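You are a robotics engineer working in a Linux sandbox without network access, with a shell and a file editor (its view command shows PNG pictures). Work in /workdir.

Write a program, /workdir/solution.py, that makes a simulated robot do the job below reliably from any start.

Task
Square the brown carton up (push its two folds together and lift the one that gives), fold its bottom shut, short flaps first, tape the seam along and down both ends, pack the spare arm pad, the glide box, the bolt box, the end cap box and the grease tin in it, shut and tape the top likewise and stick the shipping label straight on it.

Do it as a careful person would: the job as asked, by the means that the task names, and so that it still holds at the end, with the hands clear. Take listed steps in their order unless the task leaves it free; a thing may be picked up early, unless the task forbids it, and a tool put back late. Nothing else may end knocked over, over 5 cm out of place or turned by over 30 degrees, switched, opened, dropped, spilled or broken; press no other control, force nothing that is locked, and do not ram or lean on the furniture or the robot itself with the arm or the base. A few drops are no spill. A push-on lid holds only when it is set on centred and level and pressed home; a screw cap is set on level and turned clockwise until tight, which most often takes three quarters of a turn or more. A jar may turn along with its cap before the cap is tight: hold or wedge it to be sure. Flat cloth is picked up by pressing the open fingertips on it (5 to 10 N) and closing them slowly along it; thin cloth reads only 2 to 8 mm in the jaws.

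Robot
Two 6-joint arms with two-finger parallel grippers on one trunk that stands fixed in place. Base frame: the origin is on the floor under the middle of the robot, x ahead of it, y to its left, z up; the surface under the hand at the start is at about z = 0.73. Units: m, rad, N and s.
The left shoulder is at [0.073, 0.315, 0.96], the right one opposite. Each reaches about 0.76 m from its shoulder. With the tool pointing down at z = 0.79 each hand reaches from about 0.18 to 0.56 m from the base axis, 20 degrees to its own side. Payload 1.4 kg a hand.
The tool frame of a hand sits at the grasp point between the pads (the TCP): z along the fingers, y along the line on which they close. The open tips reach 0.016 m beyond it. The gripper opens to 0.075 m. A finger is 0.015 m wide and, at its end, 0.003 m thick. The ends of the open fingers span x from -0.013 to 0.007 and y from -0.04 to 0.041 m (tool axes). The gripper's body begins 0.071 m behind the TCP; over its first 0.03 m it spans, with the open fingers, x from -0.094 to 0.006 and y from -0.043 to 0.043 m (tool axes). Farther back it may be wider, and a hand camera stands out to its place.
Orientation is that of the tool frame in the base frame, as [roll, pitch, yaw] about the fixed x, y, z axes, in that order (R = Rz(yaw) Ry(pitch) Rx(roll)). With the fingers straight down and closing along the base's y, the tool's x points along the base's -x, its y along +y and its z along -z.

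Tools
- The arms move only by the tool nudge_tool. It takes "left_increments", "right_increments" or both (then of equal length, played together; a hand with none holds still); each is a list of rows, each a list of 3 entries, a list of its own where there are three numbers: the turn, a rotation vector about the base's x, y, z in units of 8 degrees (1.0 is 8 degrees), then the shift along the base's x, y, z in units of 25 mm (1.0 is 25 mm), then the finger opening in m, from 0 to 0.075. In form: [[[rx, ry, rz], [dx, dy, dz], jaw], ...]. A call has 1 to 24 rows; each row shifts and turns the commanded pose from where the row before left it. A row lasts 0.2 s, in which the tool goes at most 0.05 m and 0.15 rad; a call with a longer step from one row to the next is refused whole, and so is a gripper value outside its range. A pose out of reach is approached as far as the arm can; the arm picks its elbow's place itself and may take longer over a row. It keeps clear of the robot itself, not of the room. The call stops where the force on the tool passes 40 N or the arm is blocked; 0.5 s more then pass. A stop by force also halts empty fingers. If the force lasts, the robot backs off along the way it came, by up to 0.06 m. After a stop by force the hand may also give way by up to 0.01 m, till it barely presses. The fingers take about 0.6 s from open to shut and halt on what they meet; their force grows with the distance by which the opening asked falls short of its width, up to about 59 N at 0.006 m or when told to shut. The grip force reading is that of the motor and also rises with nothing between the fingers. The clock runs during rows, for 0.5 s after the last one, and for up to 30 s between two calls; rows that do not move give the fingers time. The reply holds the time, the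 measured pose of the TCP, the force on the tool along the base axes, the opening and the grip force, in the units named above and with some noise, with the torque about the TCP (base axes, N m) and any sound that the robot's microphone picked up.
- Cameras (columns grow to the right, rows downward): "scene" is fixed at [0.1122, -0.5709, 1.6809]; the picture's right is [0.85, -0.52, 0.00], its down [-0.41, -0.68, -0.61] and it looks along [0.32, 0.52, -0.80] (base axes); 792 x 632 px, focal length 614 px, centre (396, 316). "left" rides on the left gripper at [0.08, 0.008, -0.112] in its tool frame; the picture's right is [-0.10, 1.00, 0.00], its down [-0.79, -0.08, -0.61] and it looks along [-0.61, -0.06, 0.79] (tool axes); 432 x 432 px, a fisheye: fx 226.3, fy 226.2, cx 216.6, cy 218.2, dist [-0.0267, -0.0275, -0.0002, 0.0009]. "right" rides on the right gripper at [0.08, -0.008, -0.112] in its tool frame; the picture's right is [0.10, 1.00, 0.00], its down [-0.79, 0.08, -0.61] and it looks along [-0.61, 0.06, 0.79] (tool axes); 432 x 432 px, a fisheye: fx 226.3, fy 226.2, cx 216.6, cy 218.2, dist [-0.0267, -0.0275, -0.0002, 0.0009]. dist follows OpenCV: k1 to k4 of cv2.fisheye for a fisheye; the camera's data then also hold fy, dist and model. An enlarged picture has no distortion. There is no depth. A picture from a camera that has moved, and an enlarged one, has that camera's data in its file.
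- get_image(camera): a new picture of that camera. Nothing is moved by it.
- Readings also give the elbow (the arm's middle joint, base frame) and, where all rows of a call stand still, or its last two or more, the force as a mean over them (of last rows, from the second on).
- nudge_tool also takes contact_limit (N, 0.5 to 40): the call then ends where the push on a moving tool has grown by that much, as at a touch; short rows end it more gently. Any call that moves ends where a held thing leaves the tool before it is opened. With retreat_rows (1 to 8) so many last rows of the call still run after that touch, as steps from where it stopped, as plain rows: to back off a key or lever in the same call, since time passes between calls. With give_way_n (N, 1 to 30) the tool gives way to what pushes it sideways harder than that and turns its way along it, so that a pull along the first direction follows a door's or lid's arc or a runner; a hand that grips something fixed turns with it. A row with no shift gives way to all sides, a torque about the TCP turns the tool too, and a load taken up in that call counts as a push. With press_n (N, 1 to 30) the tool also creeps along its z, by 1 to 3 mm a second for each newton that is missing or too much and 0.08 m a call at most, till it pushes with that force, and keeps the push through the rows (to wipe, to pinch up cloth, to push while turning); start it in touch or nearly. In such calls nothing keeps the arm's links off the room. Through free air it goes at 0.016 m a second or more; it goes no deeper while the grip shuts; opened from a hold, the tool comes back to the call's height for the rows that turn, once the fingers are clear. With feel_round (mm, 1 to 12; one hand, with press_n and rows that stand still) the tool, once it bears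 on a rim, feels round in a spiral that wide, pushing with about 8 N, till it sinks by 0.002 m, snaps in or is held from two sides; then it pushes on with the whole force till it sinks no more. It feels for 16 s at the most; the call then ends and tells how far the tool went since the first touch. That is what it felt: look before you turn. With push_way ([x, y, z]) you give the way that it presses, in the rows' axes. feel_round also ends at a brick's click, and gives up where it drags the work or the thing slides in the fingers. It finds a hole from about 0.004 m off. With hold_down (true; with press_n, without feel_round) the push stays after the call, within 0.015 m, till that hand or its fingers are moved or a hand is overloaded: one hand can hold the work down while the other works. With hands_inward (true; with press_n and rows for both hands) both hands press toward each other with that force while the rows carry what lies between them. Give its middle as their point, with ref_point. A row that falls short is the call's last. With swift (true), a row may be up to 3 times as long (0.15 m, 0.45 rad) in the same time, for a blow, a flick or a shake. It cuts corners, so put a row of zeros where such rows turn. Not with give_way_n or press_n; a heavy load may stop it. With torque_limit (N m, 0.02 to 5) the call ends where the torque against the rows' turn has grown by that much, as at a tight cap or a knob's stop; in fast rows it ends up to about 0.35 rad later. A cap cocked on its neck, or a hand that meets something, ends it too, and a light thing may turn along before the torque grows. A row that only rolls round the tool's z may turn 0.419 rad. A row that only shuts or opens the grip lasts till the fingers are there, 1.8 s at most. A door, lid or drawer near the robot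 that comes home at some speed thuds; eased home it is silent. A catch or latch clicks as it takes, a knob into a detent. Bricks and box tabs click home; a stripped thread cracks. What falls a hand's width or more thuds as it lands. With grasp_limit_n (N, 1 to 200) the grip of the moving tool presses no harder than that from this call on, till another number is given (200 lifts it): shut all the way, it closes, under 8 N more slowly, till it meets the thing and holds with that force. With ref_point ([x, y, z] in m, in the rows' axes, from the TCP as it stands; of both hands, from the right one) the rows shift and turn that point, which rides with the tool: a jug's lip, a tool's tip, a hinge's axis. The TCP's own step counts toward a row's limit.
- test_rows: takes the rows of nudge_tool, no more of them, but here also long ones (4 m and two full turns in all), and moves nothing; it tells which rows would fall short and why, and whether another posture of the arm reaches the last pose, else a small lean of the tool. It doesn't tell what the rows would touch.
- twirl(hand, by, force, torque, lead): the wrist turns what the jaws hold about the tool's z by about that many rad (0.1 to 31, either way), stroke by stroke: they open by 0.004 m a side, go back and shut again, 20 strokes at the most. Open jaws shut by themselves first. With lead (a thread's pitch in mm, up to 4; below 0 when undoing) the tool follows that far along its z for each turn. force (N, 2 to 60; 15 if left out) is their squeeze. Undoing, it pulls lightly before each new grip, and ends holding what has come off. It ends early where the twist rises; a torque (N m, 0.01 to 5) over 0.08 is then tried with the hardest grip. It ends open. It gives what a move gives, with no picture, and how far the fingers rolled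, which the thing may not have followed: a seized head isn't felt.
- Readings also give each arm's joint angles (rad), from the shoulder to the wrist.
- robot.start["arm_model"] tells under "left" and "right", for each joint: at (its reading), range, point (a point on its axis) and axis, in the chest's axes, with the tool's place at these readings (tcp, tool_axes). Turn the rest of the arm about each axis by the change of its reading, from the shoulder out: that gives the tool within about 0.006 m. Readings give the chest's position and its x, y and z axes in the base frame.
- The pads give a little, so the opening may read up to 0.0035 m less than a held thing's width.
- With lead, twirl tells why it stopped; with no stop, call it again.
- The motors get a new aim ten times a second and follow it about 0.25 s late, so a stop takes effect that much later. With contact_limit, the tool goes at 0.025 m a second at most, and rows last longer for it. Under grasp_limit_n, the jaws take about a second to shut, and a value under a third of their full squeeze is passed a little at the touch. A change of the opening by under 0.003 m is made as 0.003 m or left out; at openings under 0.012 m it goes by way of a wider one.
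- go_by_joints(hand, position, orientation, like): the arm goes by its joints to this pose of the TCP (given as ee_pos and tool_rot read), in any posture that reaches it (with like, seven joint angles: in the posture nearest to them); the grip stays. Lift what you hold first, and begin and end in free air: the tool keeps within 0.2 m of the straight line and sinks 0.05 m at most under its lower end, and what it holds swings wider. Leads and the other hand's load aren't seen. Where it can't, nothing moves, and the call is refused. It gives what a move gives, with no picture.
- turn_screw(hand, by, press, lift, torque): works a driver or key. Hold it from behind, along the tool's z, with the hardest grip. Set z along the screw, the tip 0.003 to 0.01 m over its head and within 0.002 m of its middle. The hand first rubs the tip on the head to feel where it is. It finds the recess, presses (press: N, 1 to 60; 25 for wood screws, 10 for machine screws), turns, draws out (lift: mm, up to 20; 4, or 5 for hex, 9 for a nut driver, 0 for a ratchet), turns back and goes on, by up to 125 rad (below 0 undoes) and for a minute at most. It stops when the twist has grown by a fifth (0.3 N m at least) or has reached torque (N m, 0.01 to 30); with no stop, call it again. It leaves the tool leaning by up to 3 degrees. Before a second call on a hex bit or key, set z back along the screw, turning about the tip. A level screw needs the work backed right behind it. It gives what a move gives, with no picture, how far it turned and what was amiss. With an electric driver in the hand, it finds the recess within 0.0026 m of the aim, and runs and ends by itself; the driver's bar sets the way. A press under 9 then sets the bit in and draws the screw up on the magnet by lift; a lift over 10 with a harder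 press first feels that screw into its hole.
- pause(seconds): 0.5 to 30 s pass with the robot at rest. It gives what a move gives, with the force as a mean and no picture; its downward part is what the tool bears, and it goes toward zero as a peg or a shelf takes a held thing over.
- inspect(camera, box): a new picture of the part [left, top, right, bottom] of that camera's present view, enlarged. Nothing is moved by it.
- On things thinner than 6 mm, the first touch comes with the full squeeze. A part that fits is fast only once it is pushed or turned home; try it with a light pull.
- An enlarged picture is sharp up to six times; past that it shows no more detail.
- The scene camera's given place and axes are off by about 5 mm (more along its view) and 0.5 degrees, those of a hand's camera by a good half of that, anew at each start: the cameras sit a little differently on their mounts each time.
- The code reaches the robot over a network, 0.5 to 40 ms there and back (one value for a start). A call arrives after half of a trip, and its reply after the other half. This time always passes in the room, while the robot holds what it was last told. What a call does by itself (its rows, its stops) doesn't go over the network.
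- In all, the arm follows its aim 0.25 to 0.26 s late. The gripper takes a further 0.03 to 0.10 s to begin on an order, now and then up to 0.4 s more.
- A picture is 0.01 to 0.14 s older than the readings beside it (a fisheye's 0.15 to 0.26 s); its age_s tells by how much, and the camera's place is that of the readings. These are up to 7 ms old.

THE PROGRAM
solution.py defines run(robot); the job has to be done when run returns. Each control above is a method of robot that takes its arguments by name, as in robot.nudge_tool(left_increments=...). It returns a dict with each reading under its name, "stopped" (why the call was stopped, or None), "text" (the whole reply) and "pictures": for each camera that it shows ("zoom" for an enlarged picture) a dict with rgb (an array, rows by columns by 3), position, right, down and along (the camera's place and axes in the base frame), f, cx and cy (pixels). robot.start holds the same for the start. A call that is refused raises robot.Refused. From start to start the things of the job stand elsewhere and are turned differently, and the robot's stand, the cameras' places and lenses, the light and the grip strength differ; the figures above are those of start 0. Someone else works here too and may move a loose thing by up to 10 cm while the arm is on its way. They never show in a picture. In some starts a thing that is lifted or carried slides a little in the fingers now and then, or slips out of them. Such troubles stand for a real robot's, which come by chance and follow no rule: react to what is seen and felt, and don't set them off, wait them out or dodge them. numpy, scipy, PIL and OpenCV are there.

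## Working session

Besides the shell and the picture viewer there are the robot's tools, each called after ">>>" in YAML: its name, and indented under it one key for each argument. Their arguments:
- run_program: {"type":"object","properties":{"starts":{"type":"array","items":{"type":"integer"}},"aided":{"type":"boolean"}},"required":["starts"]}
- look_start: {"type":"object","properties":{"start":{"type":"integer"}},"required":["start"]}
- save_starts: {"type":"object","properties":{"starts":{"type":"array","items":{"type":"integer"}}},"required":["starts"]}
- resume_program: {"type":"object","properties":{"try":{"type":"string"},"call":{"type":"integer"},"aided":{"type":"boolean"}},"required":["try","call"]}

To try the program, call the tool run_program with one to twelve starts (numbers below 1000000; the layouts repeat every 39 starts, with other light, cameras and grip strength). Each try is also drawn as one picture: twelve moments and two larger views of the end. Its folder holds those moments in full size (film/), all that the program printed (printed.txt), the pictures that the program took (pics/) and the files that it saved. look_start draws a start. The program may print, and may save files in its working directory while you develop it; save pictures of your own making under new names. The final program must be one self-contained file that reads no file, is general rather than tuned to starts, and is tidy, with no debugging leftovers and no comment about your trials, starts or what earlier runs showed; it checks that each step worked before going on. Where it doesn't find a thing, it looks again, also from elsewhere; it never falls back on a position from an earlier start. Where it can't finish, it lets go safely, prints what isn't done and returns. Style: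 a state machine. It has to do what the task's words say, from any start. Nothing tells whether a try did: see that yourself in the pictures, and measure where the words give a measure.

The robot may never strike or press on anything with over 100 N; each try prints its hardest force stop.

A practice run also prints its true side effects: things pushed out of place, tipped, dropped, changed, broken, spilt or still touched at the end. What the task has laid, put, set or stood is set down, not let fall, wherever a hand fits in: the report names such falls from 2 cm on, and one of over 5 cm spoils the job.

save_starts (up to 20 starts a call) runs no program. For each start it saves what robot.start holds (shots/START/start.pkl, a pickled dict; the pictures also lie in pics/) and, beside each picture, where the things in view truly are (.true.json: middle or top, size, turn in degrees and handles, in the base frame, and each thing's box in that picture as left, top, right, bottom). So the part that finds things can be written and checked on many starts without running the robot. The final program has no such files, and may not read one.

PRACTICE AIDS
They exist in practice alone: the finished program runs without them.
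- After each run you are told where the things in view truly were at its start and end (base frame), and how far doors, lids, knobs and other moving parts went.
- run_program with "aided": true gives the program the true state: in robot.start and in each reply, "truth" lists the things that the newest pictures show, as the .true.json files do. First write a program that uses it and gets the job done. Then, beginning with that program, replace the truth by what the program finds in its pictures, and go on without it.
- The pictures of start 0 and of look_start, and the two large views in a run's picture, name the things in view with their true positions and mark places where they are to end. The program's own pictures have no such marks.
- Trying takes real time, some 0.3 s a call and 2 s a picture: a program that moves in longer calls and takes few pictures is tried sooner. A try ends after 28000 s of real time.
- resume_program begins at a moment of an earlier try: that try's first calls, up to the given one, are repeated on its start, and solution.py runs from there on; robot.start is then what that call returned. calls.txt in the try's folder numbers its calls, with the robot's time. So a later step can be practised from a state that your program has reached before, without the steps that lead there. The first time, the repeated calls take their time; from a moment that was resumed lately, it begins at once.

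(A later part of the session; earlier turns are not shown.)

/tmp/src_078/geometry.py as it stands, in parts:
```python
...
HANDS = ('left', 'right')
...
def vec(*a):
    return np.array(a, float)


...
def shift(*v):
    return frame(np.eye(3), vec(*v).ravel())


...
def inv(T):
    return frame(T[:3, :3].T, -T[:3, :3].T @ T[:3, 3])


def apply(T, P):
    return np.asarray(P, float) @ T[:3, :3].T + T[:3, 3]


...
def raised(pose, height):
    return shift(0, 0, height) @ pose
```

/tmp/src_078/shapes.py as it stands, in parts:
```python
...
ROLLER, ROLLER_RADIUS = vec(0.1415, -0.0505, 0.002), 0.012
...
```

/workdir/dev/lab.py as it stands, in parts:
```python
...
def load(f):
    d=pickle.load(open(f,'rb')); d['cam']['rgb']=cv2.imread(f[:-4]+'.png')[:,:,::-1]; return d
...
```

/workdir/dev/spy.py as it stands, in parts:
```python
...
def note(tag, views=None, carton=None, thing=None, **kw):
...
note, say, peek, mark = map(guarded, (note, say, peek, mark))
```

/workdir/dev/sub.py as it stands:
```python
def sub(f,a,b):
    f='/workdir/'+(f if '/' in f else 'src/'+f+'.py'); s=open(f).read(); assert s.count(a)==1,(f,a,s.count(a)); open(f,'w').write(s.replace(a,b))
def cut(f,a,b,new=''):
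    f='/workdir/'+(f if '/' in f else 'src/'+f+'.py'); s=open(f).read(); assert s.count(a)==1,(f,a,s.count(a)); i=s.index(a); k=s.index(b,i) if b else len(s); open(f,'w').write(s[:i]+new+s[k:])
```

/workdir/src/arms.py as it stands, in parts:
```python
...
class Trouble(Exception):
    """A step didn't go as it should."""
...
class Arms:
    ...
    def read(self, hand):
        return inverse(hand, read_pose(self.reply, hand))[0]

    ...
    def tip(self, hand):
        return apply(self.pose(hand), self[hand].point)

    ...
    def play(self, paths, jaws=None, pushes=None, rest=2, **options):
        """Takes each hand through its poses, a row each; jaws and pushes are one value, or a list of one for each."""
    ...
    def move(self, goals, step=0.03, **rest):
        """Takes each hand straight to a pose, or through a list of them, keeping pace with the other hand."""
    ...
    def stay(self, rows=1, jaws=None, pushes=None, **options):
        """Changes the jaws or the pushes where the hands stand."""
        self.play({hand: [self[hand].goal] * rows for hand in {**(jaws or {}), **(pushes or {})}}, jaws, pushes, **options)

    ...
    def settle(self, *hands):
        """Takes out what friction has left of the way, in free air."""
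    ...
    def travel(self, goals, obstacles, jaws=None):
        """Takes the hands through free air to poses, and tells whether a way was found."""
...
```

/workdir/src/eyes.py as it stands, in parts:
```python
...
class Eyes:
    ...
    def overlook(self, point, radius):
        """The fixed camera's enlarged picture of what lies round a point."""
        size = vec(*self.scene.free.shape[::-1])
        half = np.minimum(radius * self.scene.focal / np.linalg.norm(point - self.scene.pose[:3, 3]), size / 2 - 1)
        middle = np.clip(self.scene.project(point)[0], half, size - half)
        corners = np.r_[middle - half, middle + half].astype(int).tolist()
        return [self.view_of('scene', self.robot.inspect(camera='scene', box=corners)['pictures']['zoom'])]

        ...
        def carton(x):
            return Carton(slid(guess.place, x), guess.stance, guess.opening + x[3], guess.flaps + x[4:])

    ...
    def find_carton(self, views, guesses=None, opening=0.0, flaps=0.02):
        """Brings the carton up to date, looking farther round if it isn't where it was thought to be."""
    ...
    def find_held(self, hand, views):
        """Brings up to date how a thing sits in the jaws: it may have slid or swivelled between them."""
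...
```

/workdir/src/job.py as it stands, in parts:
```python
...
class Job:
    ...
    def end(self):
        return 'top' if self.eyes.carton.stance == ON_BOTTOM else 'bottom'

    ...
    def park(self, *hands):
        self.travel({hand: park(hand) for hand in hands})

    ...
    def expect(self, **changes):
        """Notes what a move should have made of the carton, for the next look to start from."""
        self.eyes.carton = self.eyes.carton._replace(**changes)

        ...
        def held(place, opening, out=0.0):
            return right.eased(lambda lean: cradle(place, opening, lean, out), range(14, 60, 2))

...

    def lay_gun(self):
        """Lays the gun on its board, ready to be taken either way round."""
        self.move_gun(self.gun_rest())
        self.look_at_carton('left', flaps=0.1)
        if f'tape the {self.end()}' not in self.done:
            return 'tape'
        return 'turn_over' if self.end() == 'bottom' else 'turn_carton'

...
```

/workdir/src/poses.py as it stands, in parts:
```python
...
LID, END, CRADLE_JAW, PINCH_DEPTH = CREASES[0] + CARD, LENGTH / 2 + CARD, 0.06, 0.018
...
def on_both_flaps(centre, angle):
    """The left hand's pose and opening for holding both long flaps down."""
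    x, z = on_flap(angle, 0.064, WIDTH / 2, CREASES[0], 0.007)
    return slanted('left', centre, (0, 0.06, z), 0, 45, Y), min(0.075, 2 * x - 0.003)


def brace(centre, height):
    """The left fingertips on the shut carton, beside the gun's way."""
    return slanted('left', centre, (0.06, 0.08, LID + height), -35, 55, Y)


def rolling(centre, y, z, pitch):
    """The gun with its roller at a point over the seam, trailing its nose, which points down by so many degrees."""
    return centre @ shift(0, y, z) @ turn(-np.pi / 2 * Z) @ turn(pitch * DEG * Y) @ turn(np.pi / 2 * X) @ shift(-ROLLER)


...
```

```bash
cd /workdir && sed -n 537,612p src/job.py; cat src/poses.py
```

```text
        return 'tape'

    def tape(self):
        """Holds the long flaps shut and runs the gun up one end, along the seam and down the other end."""
        arms, eyes, gun = self.arms, self.eyes, self.arms['right']
        self.slide(self.station(), 2.5)
        self.park('left')
        self.take('right', 'gun', [TAPING_GRIP])
        centre, steer, wall, top = eyes.carton.centre(), 0.0, END + ROLLER_RADIUS, LID + ROLLER_RADIUS

        def aim(y, z, pitch):
            return rolling(centre @ shift(steer, 0, 0), y, z, pitch) @ inv(gun.held.pose)

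        def look():
            views = eyes.overlook(centre[:3, 3], 0.35) + eyes.look(*HANDS)
            if not eyes.find_held('right', views):
                raise Trouble("can't make out how the gun sits in the jaws")
            gun.point = apply(gun.held.pose, ROLLER)
            return eyes.find_carton(views, flaps=0.05).centre()

        def roll(stations, push, hold=None):
            """Takes the roller through stations (y, z, pitch) with a push (y, z), steering it onto the seam."""
            nonlocal steer
            force, extra = np.linalg.norm(push), 0.0
            way = centre[:3, 1:3] @ push / max(force, 1)
            for count, station in enumerate(stations, 1):
                pushes = dict(right=(force + extra) * way, **(dict(left=centre[:3, 1:3] @ hold) if hold else {}))
                arms.move({**{h: arms[h].goal for h in pushes}, 'right': aim(*station)}, 0.012, pushes=pushes, rest=1)
                off = apply(inv(centre), arms.tip('right'))
                steer = np.clip(steer - 0.5 * off[0], -0.03, 0.03)
                silent = count >= 3 and not any('rip' in sound for sound in arms.heard[-3:])
                extra = np.clip(extra + 0.5 * (force - arms.force('right') @ way) + 1.5 * silent, -1, 0.5 * force)
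                note('  roll', at=(off * 1000).round(), steer=round(steer * 1000), F=centre[:3, :3].T @ arms.force('right'), extra=float(extra), heard=arms.heard[-1])  # dev

        self.travel(dict(left=raised(on_both_flaps(centre, 52)[0], 0.035), right=aim(-wall - 0.035, 0.02, 88)), dict(left=0.072))
        centre = look()
        arms.move(dict(left=raised(on_both_flaps(centre, 52)[0], 0.025)))
        arms.settle('left')
        angles = np.arange(48, 93, 4)
        poses, jaws = zip(*(on_both_flaps(centre, a) for a in angles))
        arms.play(dict(left=poses), dict(left=jaws), dict(left=-np.outer(np.interp(angles, (52, 90), (0, 13)), Z)))
        self.expect(flaps=np.full(4, np.pi / 2))
        centre = look()
        arms.move(dict(right=aim(-wall - 0.01, 0.001, 88)))
        arms.settle('right')
        heard = len(arms.heard)
        roll([(-wall, 0.001, 88)], (3, 0), (-1.5, -13))
        roll([(-wall, z, 88) for z in np.linspace(0.001, 0.05, 6)], (6, 0.5), (-3, -13))
        roll([(-wall, LID + 0.004, 88)], (1, 0), (0, -13))
        roll([(-END - 0.006, top + 0.002, 86), (-END + 0.008, top + 0.002, 84)], (0, 0))
        roll([(y, top, 82) for y in np.linspace(-0.115, -0.01, 11)], (1, -8))
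        arms.move(dict(left=shift(0.02 * centre[:3, 1] + 0.03 * Z) @ arms['left'].goal), pushes=dict(left=0 * Z))
        arms.move(dict(left=brace(centre, 0.03)), jaws=dict(left=0))
        centre = look()
        arms.move(dict(left=brace(centre, 0.003)), 0.01)
        arms.stay(2, pushes=dict(left=-12 * Z))
        roll([(y, top, np.interp(y, (0, 0.12), (78, 44))) for y in np.linspace(0, 0.105, 11)], (1, -8))
        roll([(0.108, top, 46), (END + 0.006, top + 0.002, 42), (wall + 0.002, LID + 0.002, 40), (wall + 0.002, LID - 0.008, 40)], (0, 0))
        roll([(wall, LID - 0.008, 38)], (-3, 0), (1.5, -12))
        roll(np.linspace((wall, LID - 0.008, 38), (wall, -0.003, 41), 6), (-6, -0.5), (3, -12))
        sounds = arms.heard[heard:]
        for pitch in range(45, 75, 4):
            roll([(wall, -0.003, pitch)], (-5, 0))
            if 'snap' in arms.heard[-1]:
                break
        note('taped', rips=sum('rip' in sound for sound in sounds), snaps=[k - len(sounds) for k, sound in enumerate(arms.heard[heard:]) if 'snap' in sound])  # dev
        roll([(wall + 0.02, 0.015, 52)], (0, 0), (0, -12))
        arms.move(dict(left=brace(centre, 0.04)), pushes=dict(left=0 * Z))
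        self.park('left')
        arms.move(dict(right=aim(wall + 0.01, 0.11, 55)))
        # The tape rips off its roll every 20 mm as it sticks, and snaps where it is cut.
        if sum('rip' in sound for sound in sounds) < 15 or any('snap' in sound for sound in sounds[:-2]):
            raise Trouble("the tape didn't stick all the way")
        self.done.add(f'tape the {self.end()}')
        return 'lay_gun'



# ---------------------------------------------------------------- where the hands go

LEFT_FOLD, RIGHT_FOLD = LENGTH / 2, -LENGTH / 2 - WIDTH
LID, END, CRADLE_JAW, PINCH_DEPTH = CREASES[0] + CARD, LENGTH / 2 + CARD, 0.06, 0.018
PINCHED = CREASES[1] + FLAP - PINCH_DEPTH
CARRYING_GRIP = tool((-0.075, -0.015, -0.004), (np.tan(10 * DEG), 0, -1), -X)
TAPING_GRIP = tool((-0.075, -0.015, -0.004), (np.tan(12 * DEG), 0, -1), X)
GUN_BALLS = np.vstack([chain((-0.14, -0.015, 0), (-0.03, -0.015, 0), 0.019, 6),
                       chain(ROLLER - 0.016 * Z, ROLLER + 0.016 * Z, 0.014, 3), [[0.11, -0.025, 0, 0.028]],
                       [(0.036 + 0.03 * np.cos(a), 0.0095 + 0.03 * np.sin(a), 0, 0.028) for a in np.arange(8) * np.pi / 4]])
# Views for matching arms and cameras: the fingertips from the carton's middle, forward lean, inward tilt, roll.
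SURVEY = (((-0.03, 0.17, 0.045), 10, 30, 0), ((0.0, 0.13, 0.12), 20, 40, 85), ((0.0, 0.26, 0.16), 10, -15, -70),
          ((-0.06, 0.14, 0.17), 55, 10, 20), ((-0.02, 0.33, 0.15), 10, 0, 10))


def slanted(hand, place, point, lean, tilt, camera=-X):
    """Fingertips at a point of a place, pointing down, ahead by lean and toward the other hand by tilt (degrees)."""
    return place @ poke(point, (np.tan(lean * DEG), -SIDE[hand] * np.tan(tilt * DEG), -1), camera)


def park(hand):
    return slanted(hand, np.eye(4), (0.335, SIDE[hand] * 0.42, 0.985), 14, 6)


def survey_pose(hand, middle, view, more):
    (x, y, z), lean, tilt, roll = view
    pose = slanted(hand, level(np.clip(middle[0], 0.42, 0.44), middle[1], 0), (x, SIDE[hand] * y, z), lean + more, tilt)
    return pose @ turn(SIDE[hand] * roll * DEG * Z)


def right_fold(opening):
    """How far the right fold goes left and up as the lying carton opens (degrees)."""
    a = opening * DEG
    return WIDTH * vec(0, np.cos(FLAT) - np.cos(a), np.sin(a) - np.sin(FLAT)) - CARD * np.sin(a) * Y


def cradle(place, opening, lean, out=0.0):
    """The right hand's open jaws over the lying carton's upper right corner."""
    tilt = np.interp(opening, (40, 93, 111), (25, 32, 6))
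    sin, cos = np.sin(tilt * DEG), np.cos(tilt * DEG)
    sunk = np.interp(opening, (60, 90, 93, 111), (CRADLE_JAW * sin * sin / cos, 0, 0, -0.009))
    corner = vec(0, RIGHT_FOLD, 0.014) + right_fold(opening)
    return slanted('right', place, corner + (0, CRADLE_JAW / 2 * cos + sunk - out, -CRADLE_JAW / 2 * sin), lean, tilt)


def pinch(hand, middle, opening, slope, depth=PINCH_DEPTH):
    """Jaws round the edge of a short flap of the open tube, sloping down to the front wall by so many degrees."""
    wall = middle @ wall_frames(opening)[2 - SIDE[hand]]
    way = vec(np.cos(slope * DEG), -SIDE[hand] * np.sin(slope * DEG), 0)
    return wall @ poke((depth - CREASES[1] - FLAP, 0, 0), way, -SIDE[hand] * Y)


def tipped(start, end, angle, lift):
    """The tube's middle on its way from lying at start to standing at end, as it turns over its far flaps' edges."""
    first, a = apply(start, -PINCHED * X), angle * DEG
    spot = [np.interp(angle, (0, 50, 90), way) for way in zip(first, (0.375, end[1, 3]), end[:2, 3])]
    yaw = np.interp(angle, (0, 50, 90), (heading(start), 0, heading(end)))
    z = TABLE + (PINCHED + CREASES[0] + FLAP) * np.sin(a) + (WIDTH / 2 + CARD) * np.cos(a) + lift
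    return level(spot[0], spot[1], yaw, z) @ turn(a * Y) @ shift(PINCHED * X)


def on_flap(angle, reach, half, crease, off):
    """How far from the standing carton's middle, and how high over it, fingertips are that touch a flap."""
    sin, cos = np.sin(angle * DEG), np.cos(angle * DEG)
    return half - reach * sin + off * cos, crease + reach * cos + off * sin


def flap_under(hand, centre, short, tip):
    """The angle of the flap under a hand's fingertips, and how far they are from its crease."""
    point = apply(inv(centre), tip)
    inward, up = (WIDTH, LENGTH)[short] / 2 - SIDE[hand] * point[short], point[2] - CREASES[short]
    reach = np.hypot(inward, up)
    return (np.arctan2(inward, up) + np.arcsin(min(1, 0.007 / reach))) / DEG, reach


def on_short_flap(hand, centre, angle, reach, lean, off=0.007):
    """Fingertips on a short flap; as it goes down, the hand's camera swings outward, clear of the long flaps."""
    y, z = on_flap(angle, reach, LENGTH / 2, CREASES[1], off)
    tilts, roll = dict(left=((25, 25, 25, 24), 90), right=((10, 18, 25, 17), -75))[hand]
    swung = np.interp(angle, (45, 95), (0, 1))
    return slanted(hand, centre, (0.015 * (swung - 1), SIDE[hand] * y, z), lean, np.interp(angle, (0, 50, 90, 120), tilts),
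                   rot(-swung * roll * DEG * Z) @ -X)


def on_long_flap(hand, centre, angle, reach, lean, off=0.007):
    """The left hand works the back flap and the right hand the front one."""
    x, z = on_flap(angle, reach, WIDTH / 2, CREASES[0], off)
    if hand == 'left':
        return slanted(hand, centre, (x, 0.06, z), lean, 45, Y)
    return slanted(hand, centre, (-x, 0.06, z), 35 + lean / 2, 30)


def on_both_flaps(centre, angle):
    """The left hand's pose and opening for holding both long flaps down."""
    x, z = on_flap(angle, 0.064, WIDTH / 2, CREASES[0], 0.007)
    return slanted('left', centre, (0, 0.06, z), 0, 45, Y), min(0.075, 2 * x - 0.003)


def brace(centre, height):
    """The left fingertips on the shut carton, beside the gun's way."""
    return slanted('left', centre, (0.06, 0.08, LID + height), -35, 55, Y)


def rolling(centre, y, z, pitch):
    """The gun with its roller at a point over the seam, trailing its nose, which points down by so many degrees."""
    return centre @ shift(0, y, z) @ turn(-np.pi / 2 * Z) @ turn(pitch * DEG * Y) @ turn(np.pi / 2 * X) @ shift(-ROLLER)


def on_long_wall(hand, place, height, swing, out=0.0):
    """Shut fingertips against the middle of a long wall of the standing carton, swung along it by so many degrees."""
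    side, sin, cos = SIDE[hand], np.sin(50 * DEG), np.cos(50 * DEG)
    way = vec(-side * cos, -side * sin * np.sin(swing * DEG), -sin * np.cos(swing * DEG))
    pose = place @ poke((side * (WIDTH / 2 + 0.009 + out), 0, height), way, -place[0, :3])
    return pose @ turn(dict(left=20, right=60)[hand] * DEG * Z)


def label_grip(slope, yaw):
    """Jaws round the near end of the label, sloping down and turned to the left by so many degrees."""
    return shift(-0.039 * X) @ turn(yaw * DEG * Z) @ poke(0 * X, (1, 0, -np.tan(slope * DEG)), -Y)
```

```bash
cd /workdir && cat dev/spy.py; cat dev/g; cat dev/sub.py; sed -n 1,60p src/shapes.py
```

```text
# ---------------------------------------------------------------- dev only
import pickle, time, base64
np.set_printoptions(precision=1, suppress=True, linewidth=200)
class Spy:
    def __init__(s, robot):
        s.robot, s.start, s.Refused, s.n, s.truth, s.shots = robot, robot.start, robot.Refused, 0, {}, []
        s.log = open('log.txt', 'w'); s.box = None; s.gauge = np.eye(4); s.marks = {}; s.clock = 0
        s.take(robot.start)
    def take(s, r):
        s.now = r.get('truth') or []
        for t in s.now: s.truth[t['name']] = t
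        if s.now: s.box = truth_carton(s.now, s.box)
    def __getattr__(s, name):
        def call(**kw):
            s.n += 1; r = getattr(s.robot, name)(**kw); s.clock = r.get('clock', s.clock)
            if name in ('get_image', 'inspect'): s.take(r)
            odd = {k: v for k, v in r.items() if not (k.startswith(('left_', 'right_', 'chest')) or 'stops so far' in k or 'joints allow' in k or 'times; it' in k or k in ('text', 'clock', 'pictures', 'truth', 'taken', 'arm_model')) and v is not None}
            if odd and not QUIET(odd): log('   !', name, str(odd)[:170])
            return r
        return call
QUIET = lambda odd: False
def log(*a): print(SPY.n, *a, file=SPY.log, flush=True)
def fmt(v):
    if isinstance(v, float): return '%.2f' % v
    if isinstance(v, (list, tuple)): return '[' + ' '.join(map(fmt, v)) + ']'
    if isinstance(v, dict): return '{' + ' '.join(k[:1] + ':' + fmt(x) for k, x in v.items()) + '}'
    return ' '.join(str(v).split())
def true_text():
    if not SPY.box: return ''
    K, th, fl = SPY.box; K = SPY.gauge @ K
    ends = ['/'.join('%.0f' % fl[w, e] if (w, e) in fl else '?' for w in WALLS) for e in (-1, 1)]
    return 'T[%.3f %.3f %.3f] a[%.2f %.2f %.2f] b%.0f tilt %.0f open %.1f bot %s top %s' % (*K[:3, 3], *K[:3, 0], np.arctan2(-K[0, 1], K[1, 1]) / DEG, np.arcsin(K[2, 1]) / DEG, th / DEG, *ends)
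def state_of():
    j = SPY.job; plain = lambda o: {k: v for k, v in o.__dict__.items() if k not in ('robot', 'arms', 'eyes', 'arm', 'scene', 'reply', 'held', 'carton', 'leaflet')}
    return dict(job=plain(j), eyes=plain(j.eyes), arms={h: plain(j.arms[h]) for h in HANDS}, held={h: j.arms[h].held and tuple(j.arms[h].held) for h in HANDS},
                leaflet=[tuple(p) for p in j.eyes.leaflet], carton=j.eyes.carton and tuple(j.eyes.carton), n=SPY.n, gauge=SPY.gauge, box=SPY.box, truth=SPY.truth, reply={k: v for k, v in j.arms.reply.items() if k not in ('pictures', 'text', 'truth')})
def restore(j, st):
    j.__dict__.update(st['job']); j.eyes.__dict__.update(st['eyes']); j.eyes.carton = st['carton'] and Carton(*st['carton']); j.eyes.leaflet = [Part(*p) for p in st.get('leaflet', [])]
    for h in HANDS: j.arms[h].__dict__.update(st['arms'][h]); j.arms[h].held = st['held'][h] and Held(*st['held'][h])
def note(tag, views=None, carton=None, thing=None, **kw):
    text = ' '.join(k + ' ' + fmt(v) for k, v in kw.items())
    if tag == 'survey' and SPY.box:
        E = SPY.job.eyes; SPY.gauge = E.carton.middle() @ inv(SPY.box[0]); SPY.gauge = slid(np.eye(4), (*SPY.gauge[:2, 3], heading(SPY.gauge)))
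        text += ' gauge ' + off(E.carton.middle(), SPY.box[0]); P = _true_poses(SPY.truth.values())
        text += ''.join(' | %s %.0f %.0f %.0f' % (n[:5], *((E.things[n] - SPY.gauge @ P[n])[:2, 3] * 1000), 0 if 'tin' in n else ((heading(E.things[n]) - heading(SPY.gauge @ P[n])) / DEG + 90) % 180 - 90) for n in P)
    if carton:
        M = carton.middle(); text += ' at %.3f %.3f %.0f open %.0f flaps %s' % (*carton.place[:2, 3], heading(carton.place) / DEG, carton.opening / DEG, '/'.join('%.0f' % a for a in carton.flaps / DEG))
        if SPY.box:
            K = SPY.gauge @ SPY.box[0]; text += ' err %s %.1f ' % (fmt((M - K)[:3, 3] * 1000), ((np.arctan2(M[1, 1], M[0, 1]) - np.arctan2(K[1, 1], K[0, 1])) / DEG + 90) % 180 - 90) + true_text()[true_text().index('tilt'):]
    if thing:
        name, pose = thing; P = _true_poses(SPY.truth.values()); text += ' ' + name + ' at %.3f %.3f %.3f %.0f' % (*pose[:3, 3], heading(pose) / DEG) + (' err ' + fmt(off(pose, SPY.gauge @ P[name])) if name in P else '')
    log(tag, text)
    if views:
        pickle.dump(dict(state=state_of(), found=carton and tuple(carton), thing=thing, views=[(v.camera, v.call, v.meta, v.reply) for v in views]), open('n%04d_%s.pkl' % (SPY.n, tag.replace(' ', '_')), 'wb'))
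def say(tag, *hands):
    A = SPY.job.arms
    for h in hands or HANDS:
        T, C = A.pose(h), A[h].goal
        log('  ', tag, h[0], 'dp', fmt(((T - C)[:3, 3] * 1000).round().astype(int)), 'F', fmt(A.force(h)), 'jaw %.1f' % (1000 * A.opening(h)))
def peek(tag, radius=0.27):
    E = SPY.job.eyes
    if not SPY.box: log('  ', tag); return 0
    E.overlook(SPY.box[0][:3, 3], radius); log('  ', tag, true_text(), 'F', *[fmt(SPY.job.arms.force(h).round().astype(int)) for h in HANDS]); return SPY.box[1] / DEG
def mark(state):
    SPY.marks[state] = pickle.loads(pickle.dumps(dict(state_of(), state=state))); pickle.dump(SPY.marks, open('marks.pkl', 'wb')); log('== %s t=%.0f' % (state, SPY.clock), *(['rss', __import__('resource').getrusage(0).ru_maxrss // 1024] if state in ('turn_gun', None) else []))
    return None if state == STOP else state
_view_of = Eyes.view_of
def view_of(self, camera, picture):
    v = _view_of(self, camera, picture); v.call = SPY.n; v.meta = {k: x for k, x in picture.items() if k != 'rgb'}
    v.reply = {k: x for k, x in self.arms.reply.items() if k.startswith(('left_', 'right_'))}; return v
Eyes.view_of = view_of
def spy(job, state):
    global SPY
    SPY = Spy(job.arms.robot); SPY.job = job; job.arms.robot = job.eyes.robot = SPY
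    if STATE:
        restore(job, STATE); SPY.n, SPY.gauge, SPY.box, state = STATE['n'], STATE['gauge'], STATE['box'], STATE['state']; SPY.truth = dict(STATE['truth'], **SPY.truth)
    return job, state
_eyes_init = Eyes.__init__
def eyes_init(self, robot, arms):
    if STATE: robot.start['pictures'] = {c: dict(m, rgb=np.zeros(m['shape'], np.uint8)) for c, m in METAS.items()}
    _eyes_init(self, robot, arms)
Eyes.__init__ = eyes_init
def guarded(f):
    def g(*a, **k):
        try: return f(*a, **k)
        except Trouble: raise
        except Exception as e: log('DEVFAIL', f.__name__, repr(e)[:150]); return a[0] if f.__name__ == 'mark' else 0
    return g
note, say, peek, mark = map(guarded, (note, say, peek, mark))
#!/bin/bash
# g RUN [from-regex] [width]: compact log
awk "/${2:-.}/{f=1} f" /workdir/runs/$1/log.txt | grep -vE "${X:-roll |ribs|haul|down[0-9]|grip [lr]}" | sed -E 's/ tilt -?[01] open (89|90)\.[0-9] bot (9[0-9]|\?)\/(9[0-9]|\?)\/(9[0-9]|\?)\/(9[0-9]|\?)//; s/ a\[-?0.00 -?0.00 -?1.00\]//; s/ open 90 / /; s/ top -?[0-2]\/-?[0-2]\/-?[0-2]\/-?[0-2]//' | cut -c1-${3:-170}
def sub(f,a,b):
    f='/workdir/'+(f if '/' in f else 'src/'+f+'.py'); s=open(f).read(); assert s.count(a)==1,(f,a,s.count(a)); open(f,'w').write(s.replace(a,b))
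def cut(f,a,b,new=''):
    f='/workdir/'+(f if '/' in f else 'src/'+f+'.py'); s=open(f).read(); assert s.count(a)==1,(f,a,s.count(a)); i=s.index(a); k=s.index(b,i) if b else len(s); open(f,'w').write(s[:i]+new+s[k:])


# ---------------------------------------------------------------- the things, as boxes and discs

TABLE, BOARD = 0.73, 0.012
LENGTH, WIDTH, CARD, FLAP, SLOT = 0.24, 0.17, 0.004, 0.086, 0.007
CREASES = (0.051, 0.047)
ROLLER, ROLLER_RADIUS = vec(0.1415, -0.0505, 0.002), 0.012
GREY, BROWN, WOOD, AMBER, RED, BLUE, GREEN, BLACK, WHITE = range(9)
LYING, ON_FLAPS, ON_BOTTOM = range(3)

Part = namedtuple('Part', 'pose half colour disc')


def box(pose, size, colour):
    return Part(pose, np.asarray(size, float) / 2, colour, False)


def disc(pose, diameter, height, colour):
    return Part(pose, vec(diameter, diameter, height) / 2, colour, True)


def placed(pose, parts):
    return [part._replace(pose=pose @ part.pose) for part in parts]


def level(x, y, yaw, z=TABLE):
    return frame(rot(yaw * Z), (x, y, z))


def heading(pose):
    return np.arctan2(pose[1, 0], pose[0, 0])


def slid(pose, x):
    """A pose shifted by x[:2] on the table and turned by x[2] about its own upright."""
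    return shift(x[0], x[1], 0) @ turn(x[2] * Z, pose[:3, 3]) @ pose


# Each thing's frame lies under it, on what it stands on; the gun's lies in its middle, with x toward its nose.
SHAPES = {
    'order board': [box(shift(0, 0, BOARD / 2), (0.34, 0.2, BOARD), WOOD)],
    'packing board': [box(shift(0, 0, BOARD / 2), (0.34, 0.28, BOARD), WOOD)],
    'spare arm pad': [box(shift(0, 0, 0.012), (0.158, 0.047, 0.023), BLACK)],
    'glide box': [box(shift(0, 0, 0.019), (0.075, 0.05, 0.038), BLUE)],
    'bolt box': [box(shift(0, 0, 0.015), (0.06, 0.04, 0.03), RED)],
    'end cap box': [box(shift(0, 0, 0.017), (0.055, 0.04, 0.034), AMBER)],
    'grease tin': [disc(shift(0, 0, 0.015), 0.052, 0.03, GREEN)],
    'feeder': [box(shift(0, 0, 0.037), (0.106, 0.119, 0.074), BLACK)],
    'label': [box(np.eye(4), (0.114, 0.076, 0.001), WHITE)],
    'gun': [disc(shift(0.036, 0.0095, 0.002), 0.107, 0.047, AMBER), disc(shift(0.036, 0.0095, 0.006), 0.072, 0.04, RED),
            box(shift(-0.089, -0.016, 0.001), (0.125, 0.02, 0.027), RED), disc(shift(ROLLER), 0.024, 0.047, AMBER),
            disc(shift(ROLLER + 0.001 * Z), 0.022, 0.05, BLACK),
            box(shift(0.1137, 0.0007, 0.002) @ turn(-49.6 * DEG * Z), (0.114, 0.001, 0.047), AMBER)],
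}
GUN_HEIGHT, LABEL_ON_FEEDER = 0.029, shift(-0.031, 0, 0.075)
# The leaflet leans back from its lower edge. Its white is too like the table's grey, so it is found by its drawings.
LEAFLET = placed(turn(-60 * DEG * Y), [box(shift(0.15, 0, -0.002), (0.3, 0.42, 0.004), WHITE)])
DRAWINGS = placed(turn(-60 * DEG * Y), [disc(shift(up, y, 0), 0.064, 0.001, BROWN) for up, row in (
    (0.225, (0.152, 0.052, -0.05, -0.15)), (0.134, (0.152, 0.052, -0.05)), (0.047, (0.104, -0.099))) for y in row])
```

```bash
cd /workdir && ls runs | tail -12; for s in 0 13; do echo "--- $s"; grep -nE "^[0-9]+ (==|taped)|TROUBLE" runs/081_start$s/log.txt | cut -c1-110 | head -60; done
```

```text
079_start4
079_start6
079_start7
079_start9
080_start13
080_start7
081_start0
081_start1
081_start13
081_start18
081_start2
081_start7
--- 0
3:23 == turn_gun t=28 rss 297
12:46 == centre t=74
18:62 == squeeze t=88
33:104 == square_up t=137
42:137 == stand_up t=176
53:163 == fold_short t=221
64:189 == fold_long t=276
75:219 == tape t=314
155:305 taped rips 16 snaps [-5]
158:310    TROUBLE tape the tape didn't stick all the way T[0.427 0.005 0.866] a[0.00 -0.00 -1.00] b61 tilt -0
159:310 == recover t=426
161:319 == lay_gun t=438
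166:332 == tape t=453
242:411 taped rips 18 snaps [2]
244:415 == lay_gun t=552
249:429 == turn_over t=570
257:449 == fetch_board t=597
272:485 == pack t=640
281:510 == pack t=679
290:535 == pack t=717
299:558 == pack t=756
308:582 == pack t=793
317:606 == return_board t=829
330:639 == fold_short t=866
343:669 == fold_long t=927
354:699 == tape t=966
428:776 taped rips 18 snaps [-41 -37 0]
431:781    TROUBLE tape the tape didn't stick all the way T[0.450 -0.036 0.782] a[0.00 0.00 1.00] b-130 tilt 0
432:781 == recover t=1067
434:790 == lay_gun t=1079
439:802 == tape t=1092
514:879 taped rips 19 snaps [-1 0]
517:883 == lay_gun t=1191
522:897 == turn_carton t=1209
531:919 == return_gun t=1239
540:941 == label t=1268
547:965 == press_label t=1306
550:981 == None t=1330 rss 297
--- 13
3:23 == turn_gun t=29 rss 301
12:43 == centre t=71
21:62 == squeeze t=88
33:97    TROUBLE squeeze the carton didn't give T[0.544 -0.087 0.737] a[1.00 -0.03 0.00] b-2 tilt -0 open 2.0 
34:97 == recover t=120
36:106 == centre t=132
38:109 == squeeze t=132
53:151 == square_up t=180
62:184 == stand_up t=219
74:210 == fold_short t=260
84:238 == fold_long t=316
95:268 == tape t=355
170:347 taped rips 17 snaps [2]
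172:351 == lay_gun t=462
177:364 == turn_over t=479
185:383 == fetch_board t=503
200:420    TROUBLE fetch_board the order board didn't follow T[0.373 0.000 0.782] a[0.00 0.00 1.00] b-131 tilt
201:420 == recover t=546
203:429 == fetch_board t=557
214:449    TROUBLE fetch_board the order board didn't follow T[0.373 0.000 0.782] a[0.00 0.00 1.00] b-131 tilt
215:449 == recover t=578
217:458 == fetch_board t=590
222:477 == pack t=612
232:503 == pack t=650
241:527 == pack t=686
250:550 == pack t=725
259:575 == pack t=763
268:597 == return_board t=796
282:631 == fold_short t=832
292:655 == fold_long t=889
303:685 == tape t=928
380:763 taped rips 19 snaps [-11 -1 1]
382:768    TROUBLE tape the tape didn't stick all the way T[0.452 -0.049 0.782] a[-0.00 -0.00 1.00] b-131 tilt
383:768 == recover t=1031
385:777 == lay_gun t=1042
390:789 == tape t=1056
462:867 taped rips 14 snaps [-41 -7 2]
464:872    TROUBLE tape the tape didn't stick all the way T[0.462 -0.057 0.782] a[-0.00 -0.00 1.00] b-131 tilt
465:872 == recover t=1156
467:881 == lay_gun t=1168
472:894 == tape t=1183
546:973 taped rips 16 snaps [-40 -37 -6 2]
548:978    TROUBLE tape the tape didn't stick all the way T[0.471 -0.063 0.782] a[-0.00 0.00 1.00] b-131 tilt 
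549:978 == recover t=1283
551:987 == lay_gun t=1295
556:999 == tape t=1309
631:1077 taped rips 17 snaps [2]
633:1081 == lay_gun t=1407
638:1095 == turn_carton t=1425
647:1117 == return_gun t=1454
656:1137 == label t=1479
663:1161 == press_label t=1514
666:1177 == None t=1536 rss 301
```

```bash
cd /workdir && awk '/== tape/{f=1} f' runs/081_start0/log.txt | head -95 | grep -E "roll|held|carton|taped" | sed -E 's/ +roll / /; s/heard //; s/the tape //' | cut -c1-130
```

```text
237 held met [0.68] moved [ 1.1 -1. 2.7] turned [ 0.3 0.3 -0.6] gun at 0.617 -0.093 1.033 -22 err 4.2 1.5 0.7 mm -24.8 deg
237 carton met [0.56] at 0.428 0.006 61 open 88 flaps 53/90/53/91 err [0.8 1.4 0.8] -0.5 tilt 0 open 88.4 bot 53/93/53/94 top 1/0/
244 held met [0.50] moved [ 1.2 0.1 -0.9] turned [-0.1 1.3 -0.1] gun at 0.617 -0.095 1.032 -43 err 3.6 -0.8 -0.7 mm -46.1 deg
244 carton met [0.47] at 0.425 0.007 62 open 88 flaps 92/90/90/90 err [-3.6 1.1 0.8] 1.1 tilt 0 open 88.2 bot 90/93/90/94 top 1/0/
248 at [ 1. -141. 6.] steer 0 F [ 0.6 3. -0.8] extra -0.02 
249 at [ 1. -136. 6.] steer -1 F [ 0.3 5.8 -0.1] extra 0.13 rip
250 at [ -1. -135. 10.] steer 0 F [-0.5 6. 0.4] extra 0.11 
251 at [ -1. -135. 17.] steer 0 F [-0.7 6.1 0.5] extra 0.06 rip
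252 at [ -1. -135. 28.] steer 1 F [-0.2 6. 0.2] extra 0.06 
253 at [ -1. -135. 42.] steer 2 F [ 0.6 5.9 -0.3] extra 0.13 rip
254 at [ 4. -126. 59.] steer 0 F [ 0.7 5.3 -2.2] extra 0.59 rip
255 at [ -2. -94. 61.] steer 1 F [-0.2 -1.3 -2. ] extra 0.50 
256 at [ -1. -130. 76.] steer 1 F [ 1.2 -0.1 -1.6] extra 0.00 rip
257 at [ 1. -116. 77.] steer 1 F [ 1.4 -0.2 -2. ] extra 0.00 
258 at [ -8. -100. 60.] steer 5 F [ 1. 0.6 -8.6] extra -0.25 rip
259 at [ -8. -85. 61.] steer 8 F [ 1.5 0.4 -8.5] extra -0.47 
260 at [ -4. -73. 61.] steer 10 F [ 1.5 0.3 -8.5] extra -0.67 rip
261 at [ -1. -64. 61.] steer 11 F [ 1.1 0.3 -7.8] extra -0.55 rip
262 at [ -0. -55. 61.] steer 11 F [ 1. 0.4 -8.1] extra -0.55 
263 at [ 2. -45. 61.] steer 10 F [ 0.5 0.3 -7.5] extra -0.25 
264 at [ 3. -35. 61.] steer 9 F [-0.1 0.4 -7.2] extra 0.20 rip
265 at [ 1. -27. 61.] steer 8 F [ 0.6 0.5 -8.5] extra -0.02 
266 at [ -1. -15. 61.] steer 8 F [ 1.1 0.4 -8.9] extra -0.45 rip
267 at [-3. -3. 61.] steer 10 F [ 1.5 0.3 -8.7] extra -0.74 rip
268 at [-2. 7. 61.] steer 11 F [ 1.8 0.3 -8.7] extra -1.00 
273 held met [0.57] moved [-1.8 -0.4 -0.6] turned [ 0.1 -1.5 -0.1] gun at 0.454 -0.001 1.076 -29 err 3.8 0.5 -0.4 mm 2.2 deg
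273 carton met [0.67] at 0.427 0.007 61 open 88 flaps 92/90/90/90 err [0.7 1.9 0.9] -0.3 tilt 0 open 88.4 bot 90/95/90/94 top 1/0/
276 at [ 3. 17. 63.] steer 10 F [ 1.9 0.1 -10.1] extra -0.98 rip
277 at [ 3. 24. 64.] steer 8 F [ 2. -0.1 -9. ] extra -1.00 
278 at [-0. 35. 64.] steer 8 F [ 2.7 -0.4 -9.7] extra -1.00 
279 at [-1. 45. 64.] steer 9 F [ 2.4 -0.4 -9.2] extra -1.00 rip
280 at [-1. 54. 65.] steer 9 F [ 2.8 -0.7 -9.5] extra -1.00 
281 at [ 1. 63. 65.] steer 9 F [ 1. -0.1 -7.3] extra -0.57 rip
282 at [ 1. 75. 65.] steer 8 F [ 1.9 -0.7 -8.8] extra -0.88 
283 at [ 2. 84. 65.] steer 7 F [-0.2 0.4 -5.9] extra 0.20 rip
284 at [ 7. 92. 64.] steer 4 F [ 0.3 0.2 -8.4] extra 0.07 
285 at [ 6. 101. 65.] steer 0 F [-1.2 1.3 -6.5] extra 0.82 rip
286 at [ 5. 114. 64.] steer -2 F [-1. 1.3 -7.2] extra 1.18 
287 at [ -1. 112. 67.] steer -2 F [ 0.3 -0.5 0. ] extra 0.00 
288 at [ -4. 133. 63.] steer 0 F [ 0. -0.2 0.7] extra 0.00 
289 at [ 2. 140. 60.] steer -1 F [-0.3 0.3 1. ] extra 0.00 
290 at [ 1. 139. 50.] steer -1 F [-0.7 0.7 1.3] extra 0.00 
291 at [ -5. 122. 60.] steer 2 F [-0.3 -1.2 0.1] extra 0.88 
292 at [-18. 95. 71.] steer 11 F [-0.9 -1.6 -1. ] extra 2.16 
293 at [-26. 72. 67.] steer 24 F [-1.2 -0.8 -0.3] extra 3.01 snap
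294 at [-27. 53. 67.] steer 30 F [-1. -0.4 -1.8] extra 3.01 
295 at [-24. 47. 66.] steer 30 F [-0.5 -0.4 -2.7] extra 3.01 
296 at [-22. 47. 66.] steer 30 F [ 0.2 -1.4 -3.9] extra 3.01 
297 at [-21. 45. 65.] steer 30 F [ 0.5 -2.5 -5.7] extra 3.01 
298 at [ 2. 61. 64.] steer 29 F [ 1.4 -0.9 -6.5] extra 2.04 rip
299 at [ 8. 60. 65.] steer 25 F [ 1.7 -1.3 -7. ] extra 1.83 
300 at [14. 59. 65.] steer 18 F [ 0.6 -0.2 -5.9] extra 2.41 
301 at [14. 60. 66.] steer 11 F [ 0.8 -0.4 -5.9] extra 2.30 
302 at [13. 59. 66.] steer 4 F [ 1.2 -0.6 -6.2] extra 2.18 
303 at [14. 59. 66.] steer -2 F [ 2.3 -1.3 -7.2] extra 1.84 
304 at [14. 58. 66.] steer -9 F [ 1.9 -0.9 -6.5] extra 2.06 
305 at [13. 59. 66.] steer -16 F [ 3.5 -1.7 -7.6] extra 1.67 
305 taped rips 16 snaps [-5]
306 at [-19. 159. 11.] steer -7 F [ 0.5 -0.6 0.1] extra 0.00 snap
319 carton met [0.58] at 0.426 0.005 61 open 88 flaps 92/90/89/90 err [-0.2 -0.3 1. ] -0.4 tilt 0 open 88.4 bot 90/94/90/94 top 1/
322 held met [0.35 0.40 0.21 0.21 0.20] moved [ 0.1 0.1 -7.1] turned [-0. -3.4 0.3] gun at 0.375 -0.446 0.824 48 err 1.7 -0.5 3.5 
332 carton met [0.57] at 0.426 0.004 61 open 88 flaps 91/90/89/90 err [-0.4 -0.4 1. ] -0.4 tilt 0 open 88.4 bot 90/94/90/94 top 1/
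```

```bash
cd /workdir && cp -r src src_081 && python3 - <<'E'
exec(open('/workdir/dev/sub.py').read())
cut('job','''        centre, steer, wall, top = eyes.carton.centre(), 0.0''','''    def lay_gun(self):''','''        centre, steer, wall, top = eyes.carton.centre(), np.zeros(3), END + ROLLER_RADIUS, LID + ROLLER_RADIUS

        def aim(y, z, pitch):
            return rolling(centre @ shift(steer), y, z, pitch) @ inv(gun.held.pose)

        def look():
            views = eyes.overlook(centre[:3, 3], 0.35) + eyes.look(*HANDS)
            if not eyes.find_held('right', views):
                raise Trouble("can't make out how the gun sits in the jaws")
            gun.point = apply(gun.held.pose, ROLLER)
            return eyes.find_carton(views, flaps=0.05).centre()

        def roll(stations, push=(0, 0), hold=None):
            """Steers the roller through stations (y, z, pitch) with a push (y, z), and returns what was heard at each."""
            force, extra, sounds = np.linalg.norm(push), 0.0, []
            way = vec(0, *push) / max(force, 1)
            for y, z, pitch in stations:
                pushes = dict(right=(force + extra) * centre[:3, :3] @ way, **(dict(left=centre[:3, 1:3] @ hold) if hold else {}))
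                arms.move({**{h: arms[h].goal for h in pushes}, 'right': aim(y, z, pitch)}, 0.012, pushes=pushes, rest=1)
                sounds.append(arms.heard[-1])
                off = apply(inv(centre), arms.tip('right')) - (0, y, z)
                note('  roll', to=(round(y * 1000), round(z * 1000)), off=(off * 1000).round().astype(int), steer=(steer * 1000).round().astype(int), F=centre[:3, :3].T @ arms.force('right'), extra=float(extra), heard=arms.heard[-1])  # dev
                true_roller(centre)  # dev
                if np.abs(off).max() > 0.03:
                    raise Trouble('the roller left the seam')
                steer[:] = np.clip((np.eye(3) - np.outer(way, way)) @ (steer - 0.5 * off), -0.025, 0.025)
                silent = len(sounds) >= 3 and not any('rip' in sound for sound in sounds[-3:])
                extra = np.clip(extra + 0.5 * (force - arms.force('right') @ centre[:3, :3] @ way) + 1.5 * silent, -1, 0.5 * force)
            return sounds

        self.travel(dict(left=raised(on_both_flaps(centre, 52)[0], 0.035), right=aim(-wall - 0.035, 0.02, 88)), dict(left=0.072))
        centre = look()
        arms.move(dict(left=raised(on_both_flaps(centre, 52)[0], 0.025)))
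        arms.settle('left')
        angles = np.arange(48, 93, 4)
        poses, jaws = zip(*(on_both_flaps(centre, a) for a in angles))
        arms.play(dict(left=poses), dict(left=jaws), dict(left=-np.outer(np.interp(angles, (52, 90), (0, 13)), Z)))
        self.expect(flaps=np.full(4, np.pi / 2))
        centre = look()
        arms.move(dict(right=aim(-wall - 0.01, 0.003, 88)))
        arms.settle('right')
        near = roll([(-wall, 0.003, 88)], (3, 0), (-1.5, -13))
        near += roll([(-wall, z, 88) for z in (0.003, 0.012, 0.021, 0.03, 0.037, 0.042)], (6, 0), (-3, -13))
        near += roll([(-wall - 0.002, 0.043, 88)], hold=(0, -13))
        seam = roll([(-wall - 0.002, top, 87), (-END - 0.003, top + 0.005, 85), (-0.112, top + 0.003, 83)])
        seam += roll([(-0.112, top, 82)], (0, -4))
        seam += roll([(y, top, 82) for y in np.linspace(-0.112, -0.002, 12)], (0, -8))
        arms.move(dict(left=shift(0.02 * centre[:3, 1] + 0.03 * Z) @ arms['left'].goal), pushes=dict(left=0 * Z))
        arms.move(dict(left=brace(centre, 0.03)), jaws=dict(left=0))
        centre = look()
        arms.move(dict(left=brace(centre, 0.003)), 0.01)
        arms.stay(2, pushes=dict(left=-12 * Z))
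        seam += roll([(y, top, np.interp(y, (0, 0.12), (78, 44))) for y in np.linspace(0.008, 0.108, 11)], (0, -8))
        seam += roll([(0.108, top + 0.002, 46)])
        far = roll([(END + 0.006, top + 0.003, 42), (wall + 0.005, LID + 0.002, 40), (wall + 0.005, 0.041, 39), (wall + 0.003, 0.041, 38)])
        far += roll([(wall, 0.041, 38)], (-3, 0), (1.5, -12))
        far += roll(np.linspace((wall, 0.041, 38), (wall, 0.0, 41), 6), (-6, 0), (3, -12))
        for pitch in range(45, 75, 4):
            if any('snap' in sound for sound in far[-1:] + roll([(wall, 0.0, pitch)], (-5, 0))):
                break
        note('taped', rips=[sum('rip' in sound for sound in part) for part in (near, seam, far)], snaps=[sum('snap' in sound for sound in part) for part in (near, seam, far)], cut=pitch)  # dev
        arms.move(dict(left=arms['left'].goal, right=aim(wall + 0.02, 0.015, 52)), 0.012, pushes=dict(left=-12 * Z, right=0 * Z))
        arms.move(dict(left=brace(centre, 0.04)), pushes=dict(left=0 * Z))
        self.park('left')
        arms.move(dict(right=aim(wall + 0.01, 0.11, 55)))
        # The tape rips off its roll every 20 mm as it sticks, and snaps where it is cut.
        rips = [sum('rip' in sound for sound in part) for part in (near, seam, far)]
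        if min(np.subtract(rips, (3, 11, 3))) < 0 or any('snap' in sound for sound in near + seam + far[:-1]):
            raise Trouble("the tape didn't stick all the way")
        self.done.add(f'tape the {self.end()}')
        return 'lay_gun'

''')
E
grep -n "def shift" -A4 src/geometry.py; grep -n "def _true_poses" -A22 dev/common.py; python3 - <<'E'
import json,glob
f=sorted(glob.glob('/workdir/shots/0/pics/*scene*.true.json'))[0]
t=json.load(open(f))
for x in (t if isinstance(t,list) else t.get('things',t)):
    if 'gun' in x['name'] or 'tape' in x['name']: print(x)
E
```

```text
42:def shift(*v):
43-    return frame(np.eye(3), vec(*v).ravel())
44-
45-
46-def turn(v, about=(0, 0, 0)):
{'name': 'red tape gun', 'centre': [0.506, -0.321, 0.771], 'size': [0.307, 0.125, 0.058], 'yaw': -1.0, 'tilt': 0, 'foot_top_z': [0.742, 0.8], 'handles': [[0.412, -0.337, 0.771]], 'box': [447, 426, 628, 522]}
```

```bash
cd /workdir && cat dev/build.py; grep -n "_true_poses" -B1 -A14 dev/common.py | head -50; grep -n "def overlook" -A16 src/eyes.py
```

```text
"""build.py final | build.py [stop=STATE] [resume=RUN:STATE] [NAME=python] [extra=file]"""
import sys,glob,pickle,base64,os
R='/workdir/'; args=dict(a.split('=',1) for a in sys.argv[1:] if '=' in a)
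src=''.join(open(R+'src/%s.py'%f).read() for f in('head','geometry','shapes','body','vision','arms','eyes','poses','job') if os.path.exists(R+'src/%s.py'%f))
if 'final' in sys.argv: src=''.join(l for l in src.splitlines(True) if not l.rstrip().endswith('# dev'))
else:
    src+=open(R+'dev/common.py').read()+open(R+'dev/spy.py').read()+'STOP=%r\nSTATE=None\n'%args.pop('stop',None)
    if 'resume' in args:
        run,name=args.pop('resume').split(':'); run=glob.glob(R+'runs/%s*'%run)[0]; st=pickle.load(open(run+'/marks.pkl','rb'))[name]
        src+='STATE=pickle.loads(base64.b64decode(%r))\n'%base64.b64encode(pickle.dumps(st)); src+='array=np.array;METAS=%r\n'%{c:{k:v for k,v in p.items() if k!='rgb'}|{'shape':p['rgb'].shape} for c,p in pickle.load(open(R+'shots/%s/start.pkl'%run.split('start')[-1],'rb'))['pictures'].items()}; print('resume',os.path.basename(run),'call',st['n'])
    if 'extra' in args: src+=open(args.pop('extra')).read()
    src+=''.join('%s=%s\n'%kv for kv in args.items())
compile(src,'solution.py','exec'); open(R+'solution.py','w').write(src)
37-    return im
38:_true_poses=true_poses
39-def true_poses(things):
40:    P=_true_poses(things)
41-    if 'order board' not in P and 'spare arm pad' in P and 'glide box' in P:
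42-        a=P['spare arm pad']; d=P['glide box'][:3,3]-a[:3,3]; yaw=heading(a)-np.pi/2
43-        if d@vec(np.cos(yaw),np.sin(yaw),0)<0: yaw+=np.pi
44-        P['order board']=level(*a[:2,3],yaw)@shift(0.095,0,0); P['order board guessed']=P['order board']
45-    if 'packing board' not in P and 'gun' in P: P['packing board']=level(*P['gun'][:2,3],heading(P['gun']))@shift(0.0065,-0.086,0); P['packing board guessed']=P['packing board']
46-    P={k:v for k,v in P.items() if 'guessed' not in k}
47-    return P
48:_true_poses2=true_poses
49-def true_poses(things):
50:    P=_true_poses2(things)
51-    if 'label' in P and abs(P['label'][2,3]-0.817)<0.002:
52-        B=level(*P['label'][:2,3],(heading(P['label'])+np.pi/2)%np.pi-np.pi/2)@shift(-0.0143,0.07,0)
53-        P.setdefault('packing board',B); P.setdefault('gun',B@shift(-0.0065,0.086,BOARD+GUN_HEIGHT)); P.setdefault('feeder',B@shift(0.0453,-0.07,BOARD))
54-    return P
37:    def overlook(self, point, radius):
38-        """The fixed camera's enlarged picture of what lies round a point."""
39-        size = vec(*self.scene.free.shape[::-1])
40-        half = np.minimum(radius * self.scene.focal / np.linalg.norm(point - self.scene.pose[:3, 3]), size / 2 - 1)
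41-        middle = np.clip(self.scene.project(point)[0], half, size - half)
42-        corners = np.r_[middle - half, middle + half].astype(int).tolist()
43-        return [self.view_of('scene', self.robot.inspect(camera='scene', box=corners)['pictures']['zoom'])]
44-
45-    def view_of(self, camera, picture):
46-        """A picture with its camera's true pose, its colours balanced and the arms masked."""
47-        view = View(picture)
48-        view.camera, view.pose_told, stray = camera, view.pose, None
49-        if camera in HANDS:
50-            view.angles, stray = inverse(camera, view.pose @ inv(self.fitting[camera]))[0], self.arms[camera].stray
51-        view.pose = self.camera_pose(view, stray, self.mount[camera])
52-        view.trust = min(1.0, (700 / view.focal[0]) ** 1.5)
53-        for hand in HANDS:
```

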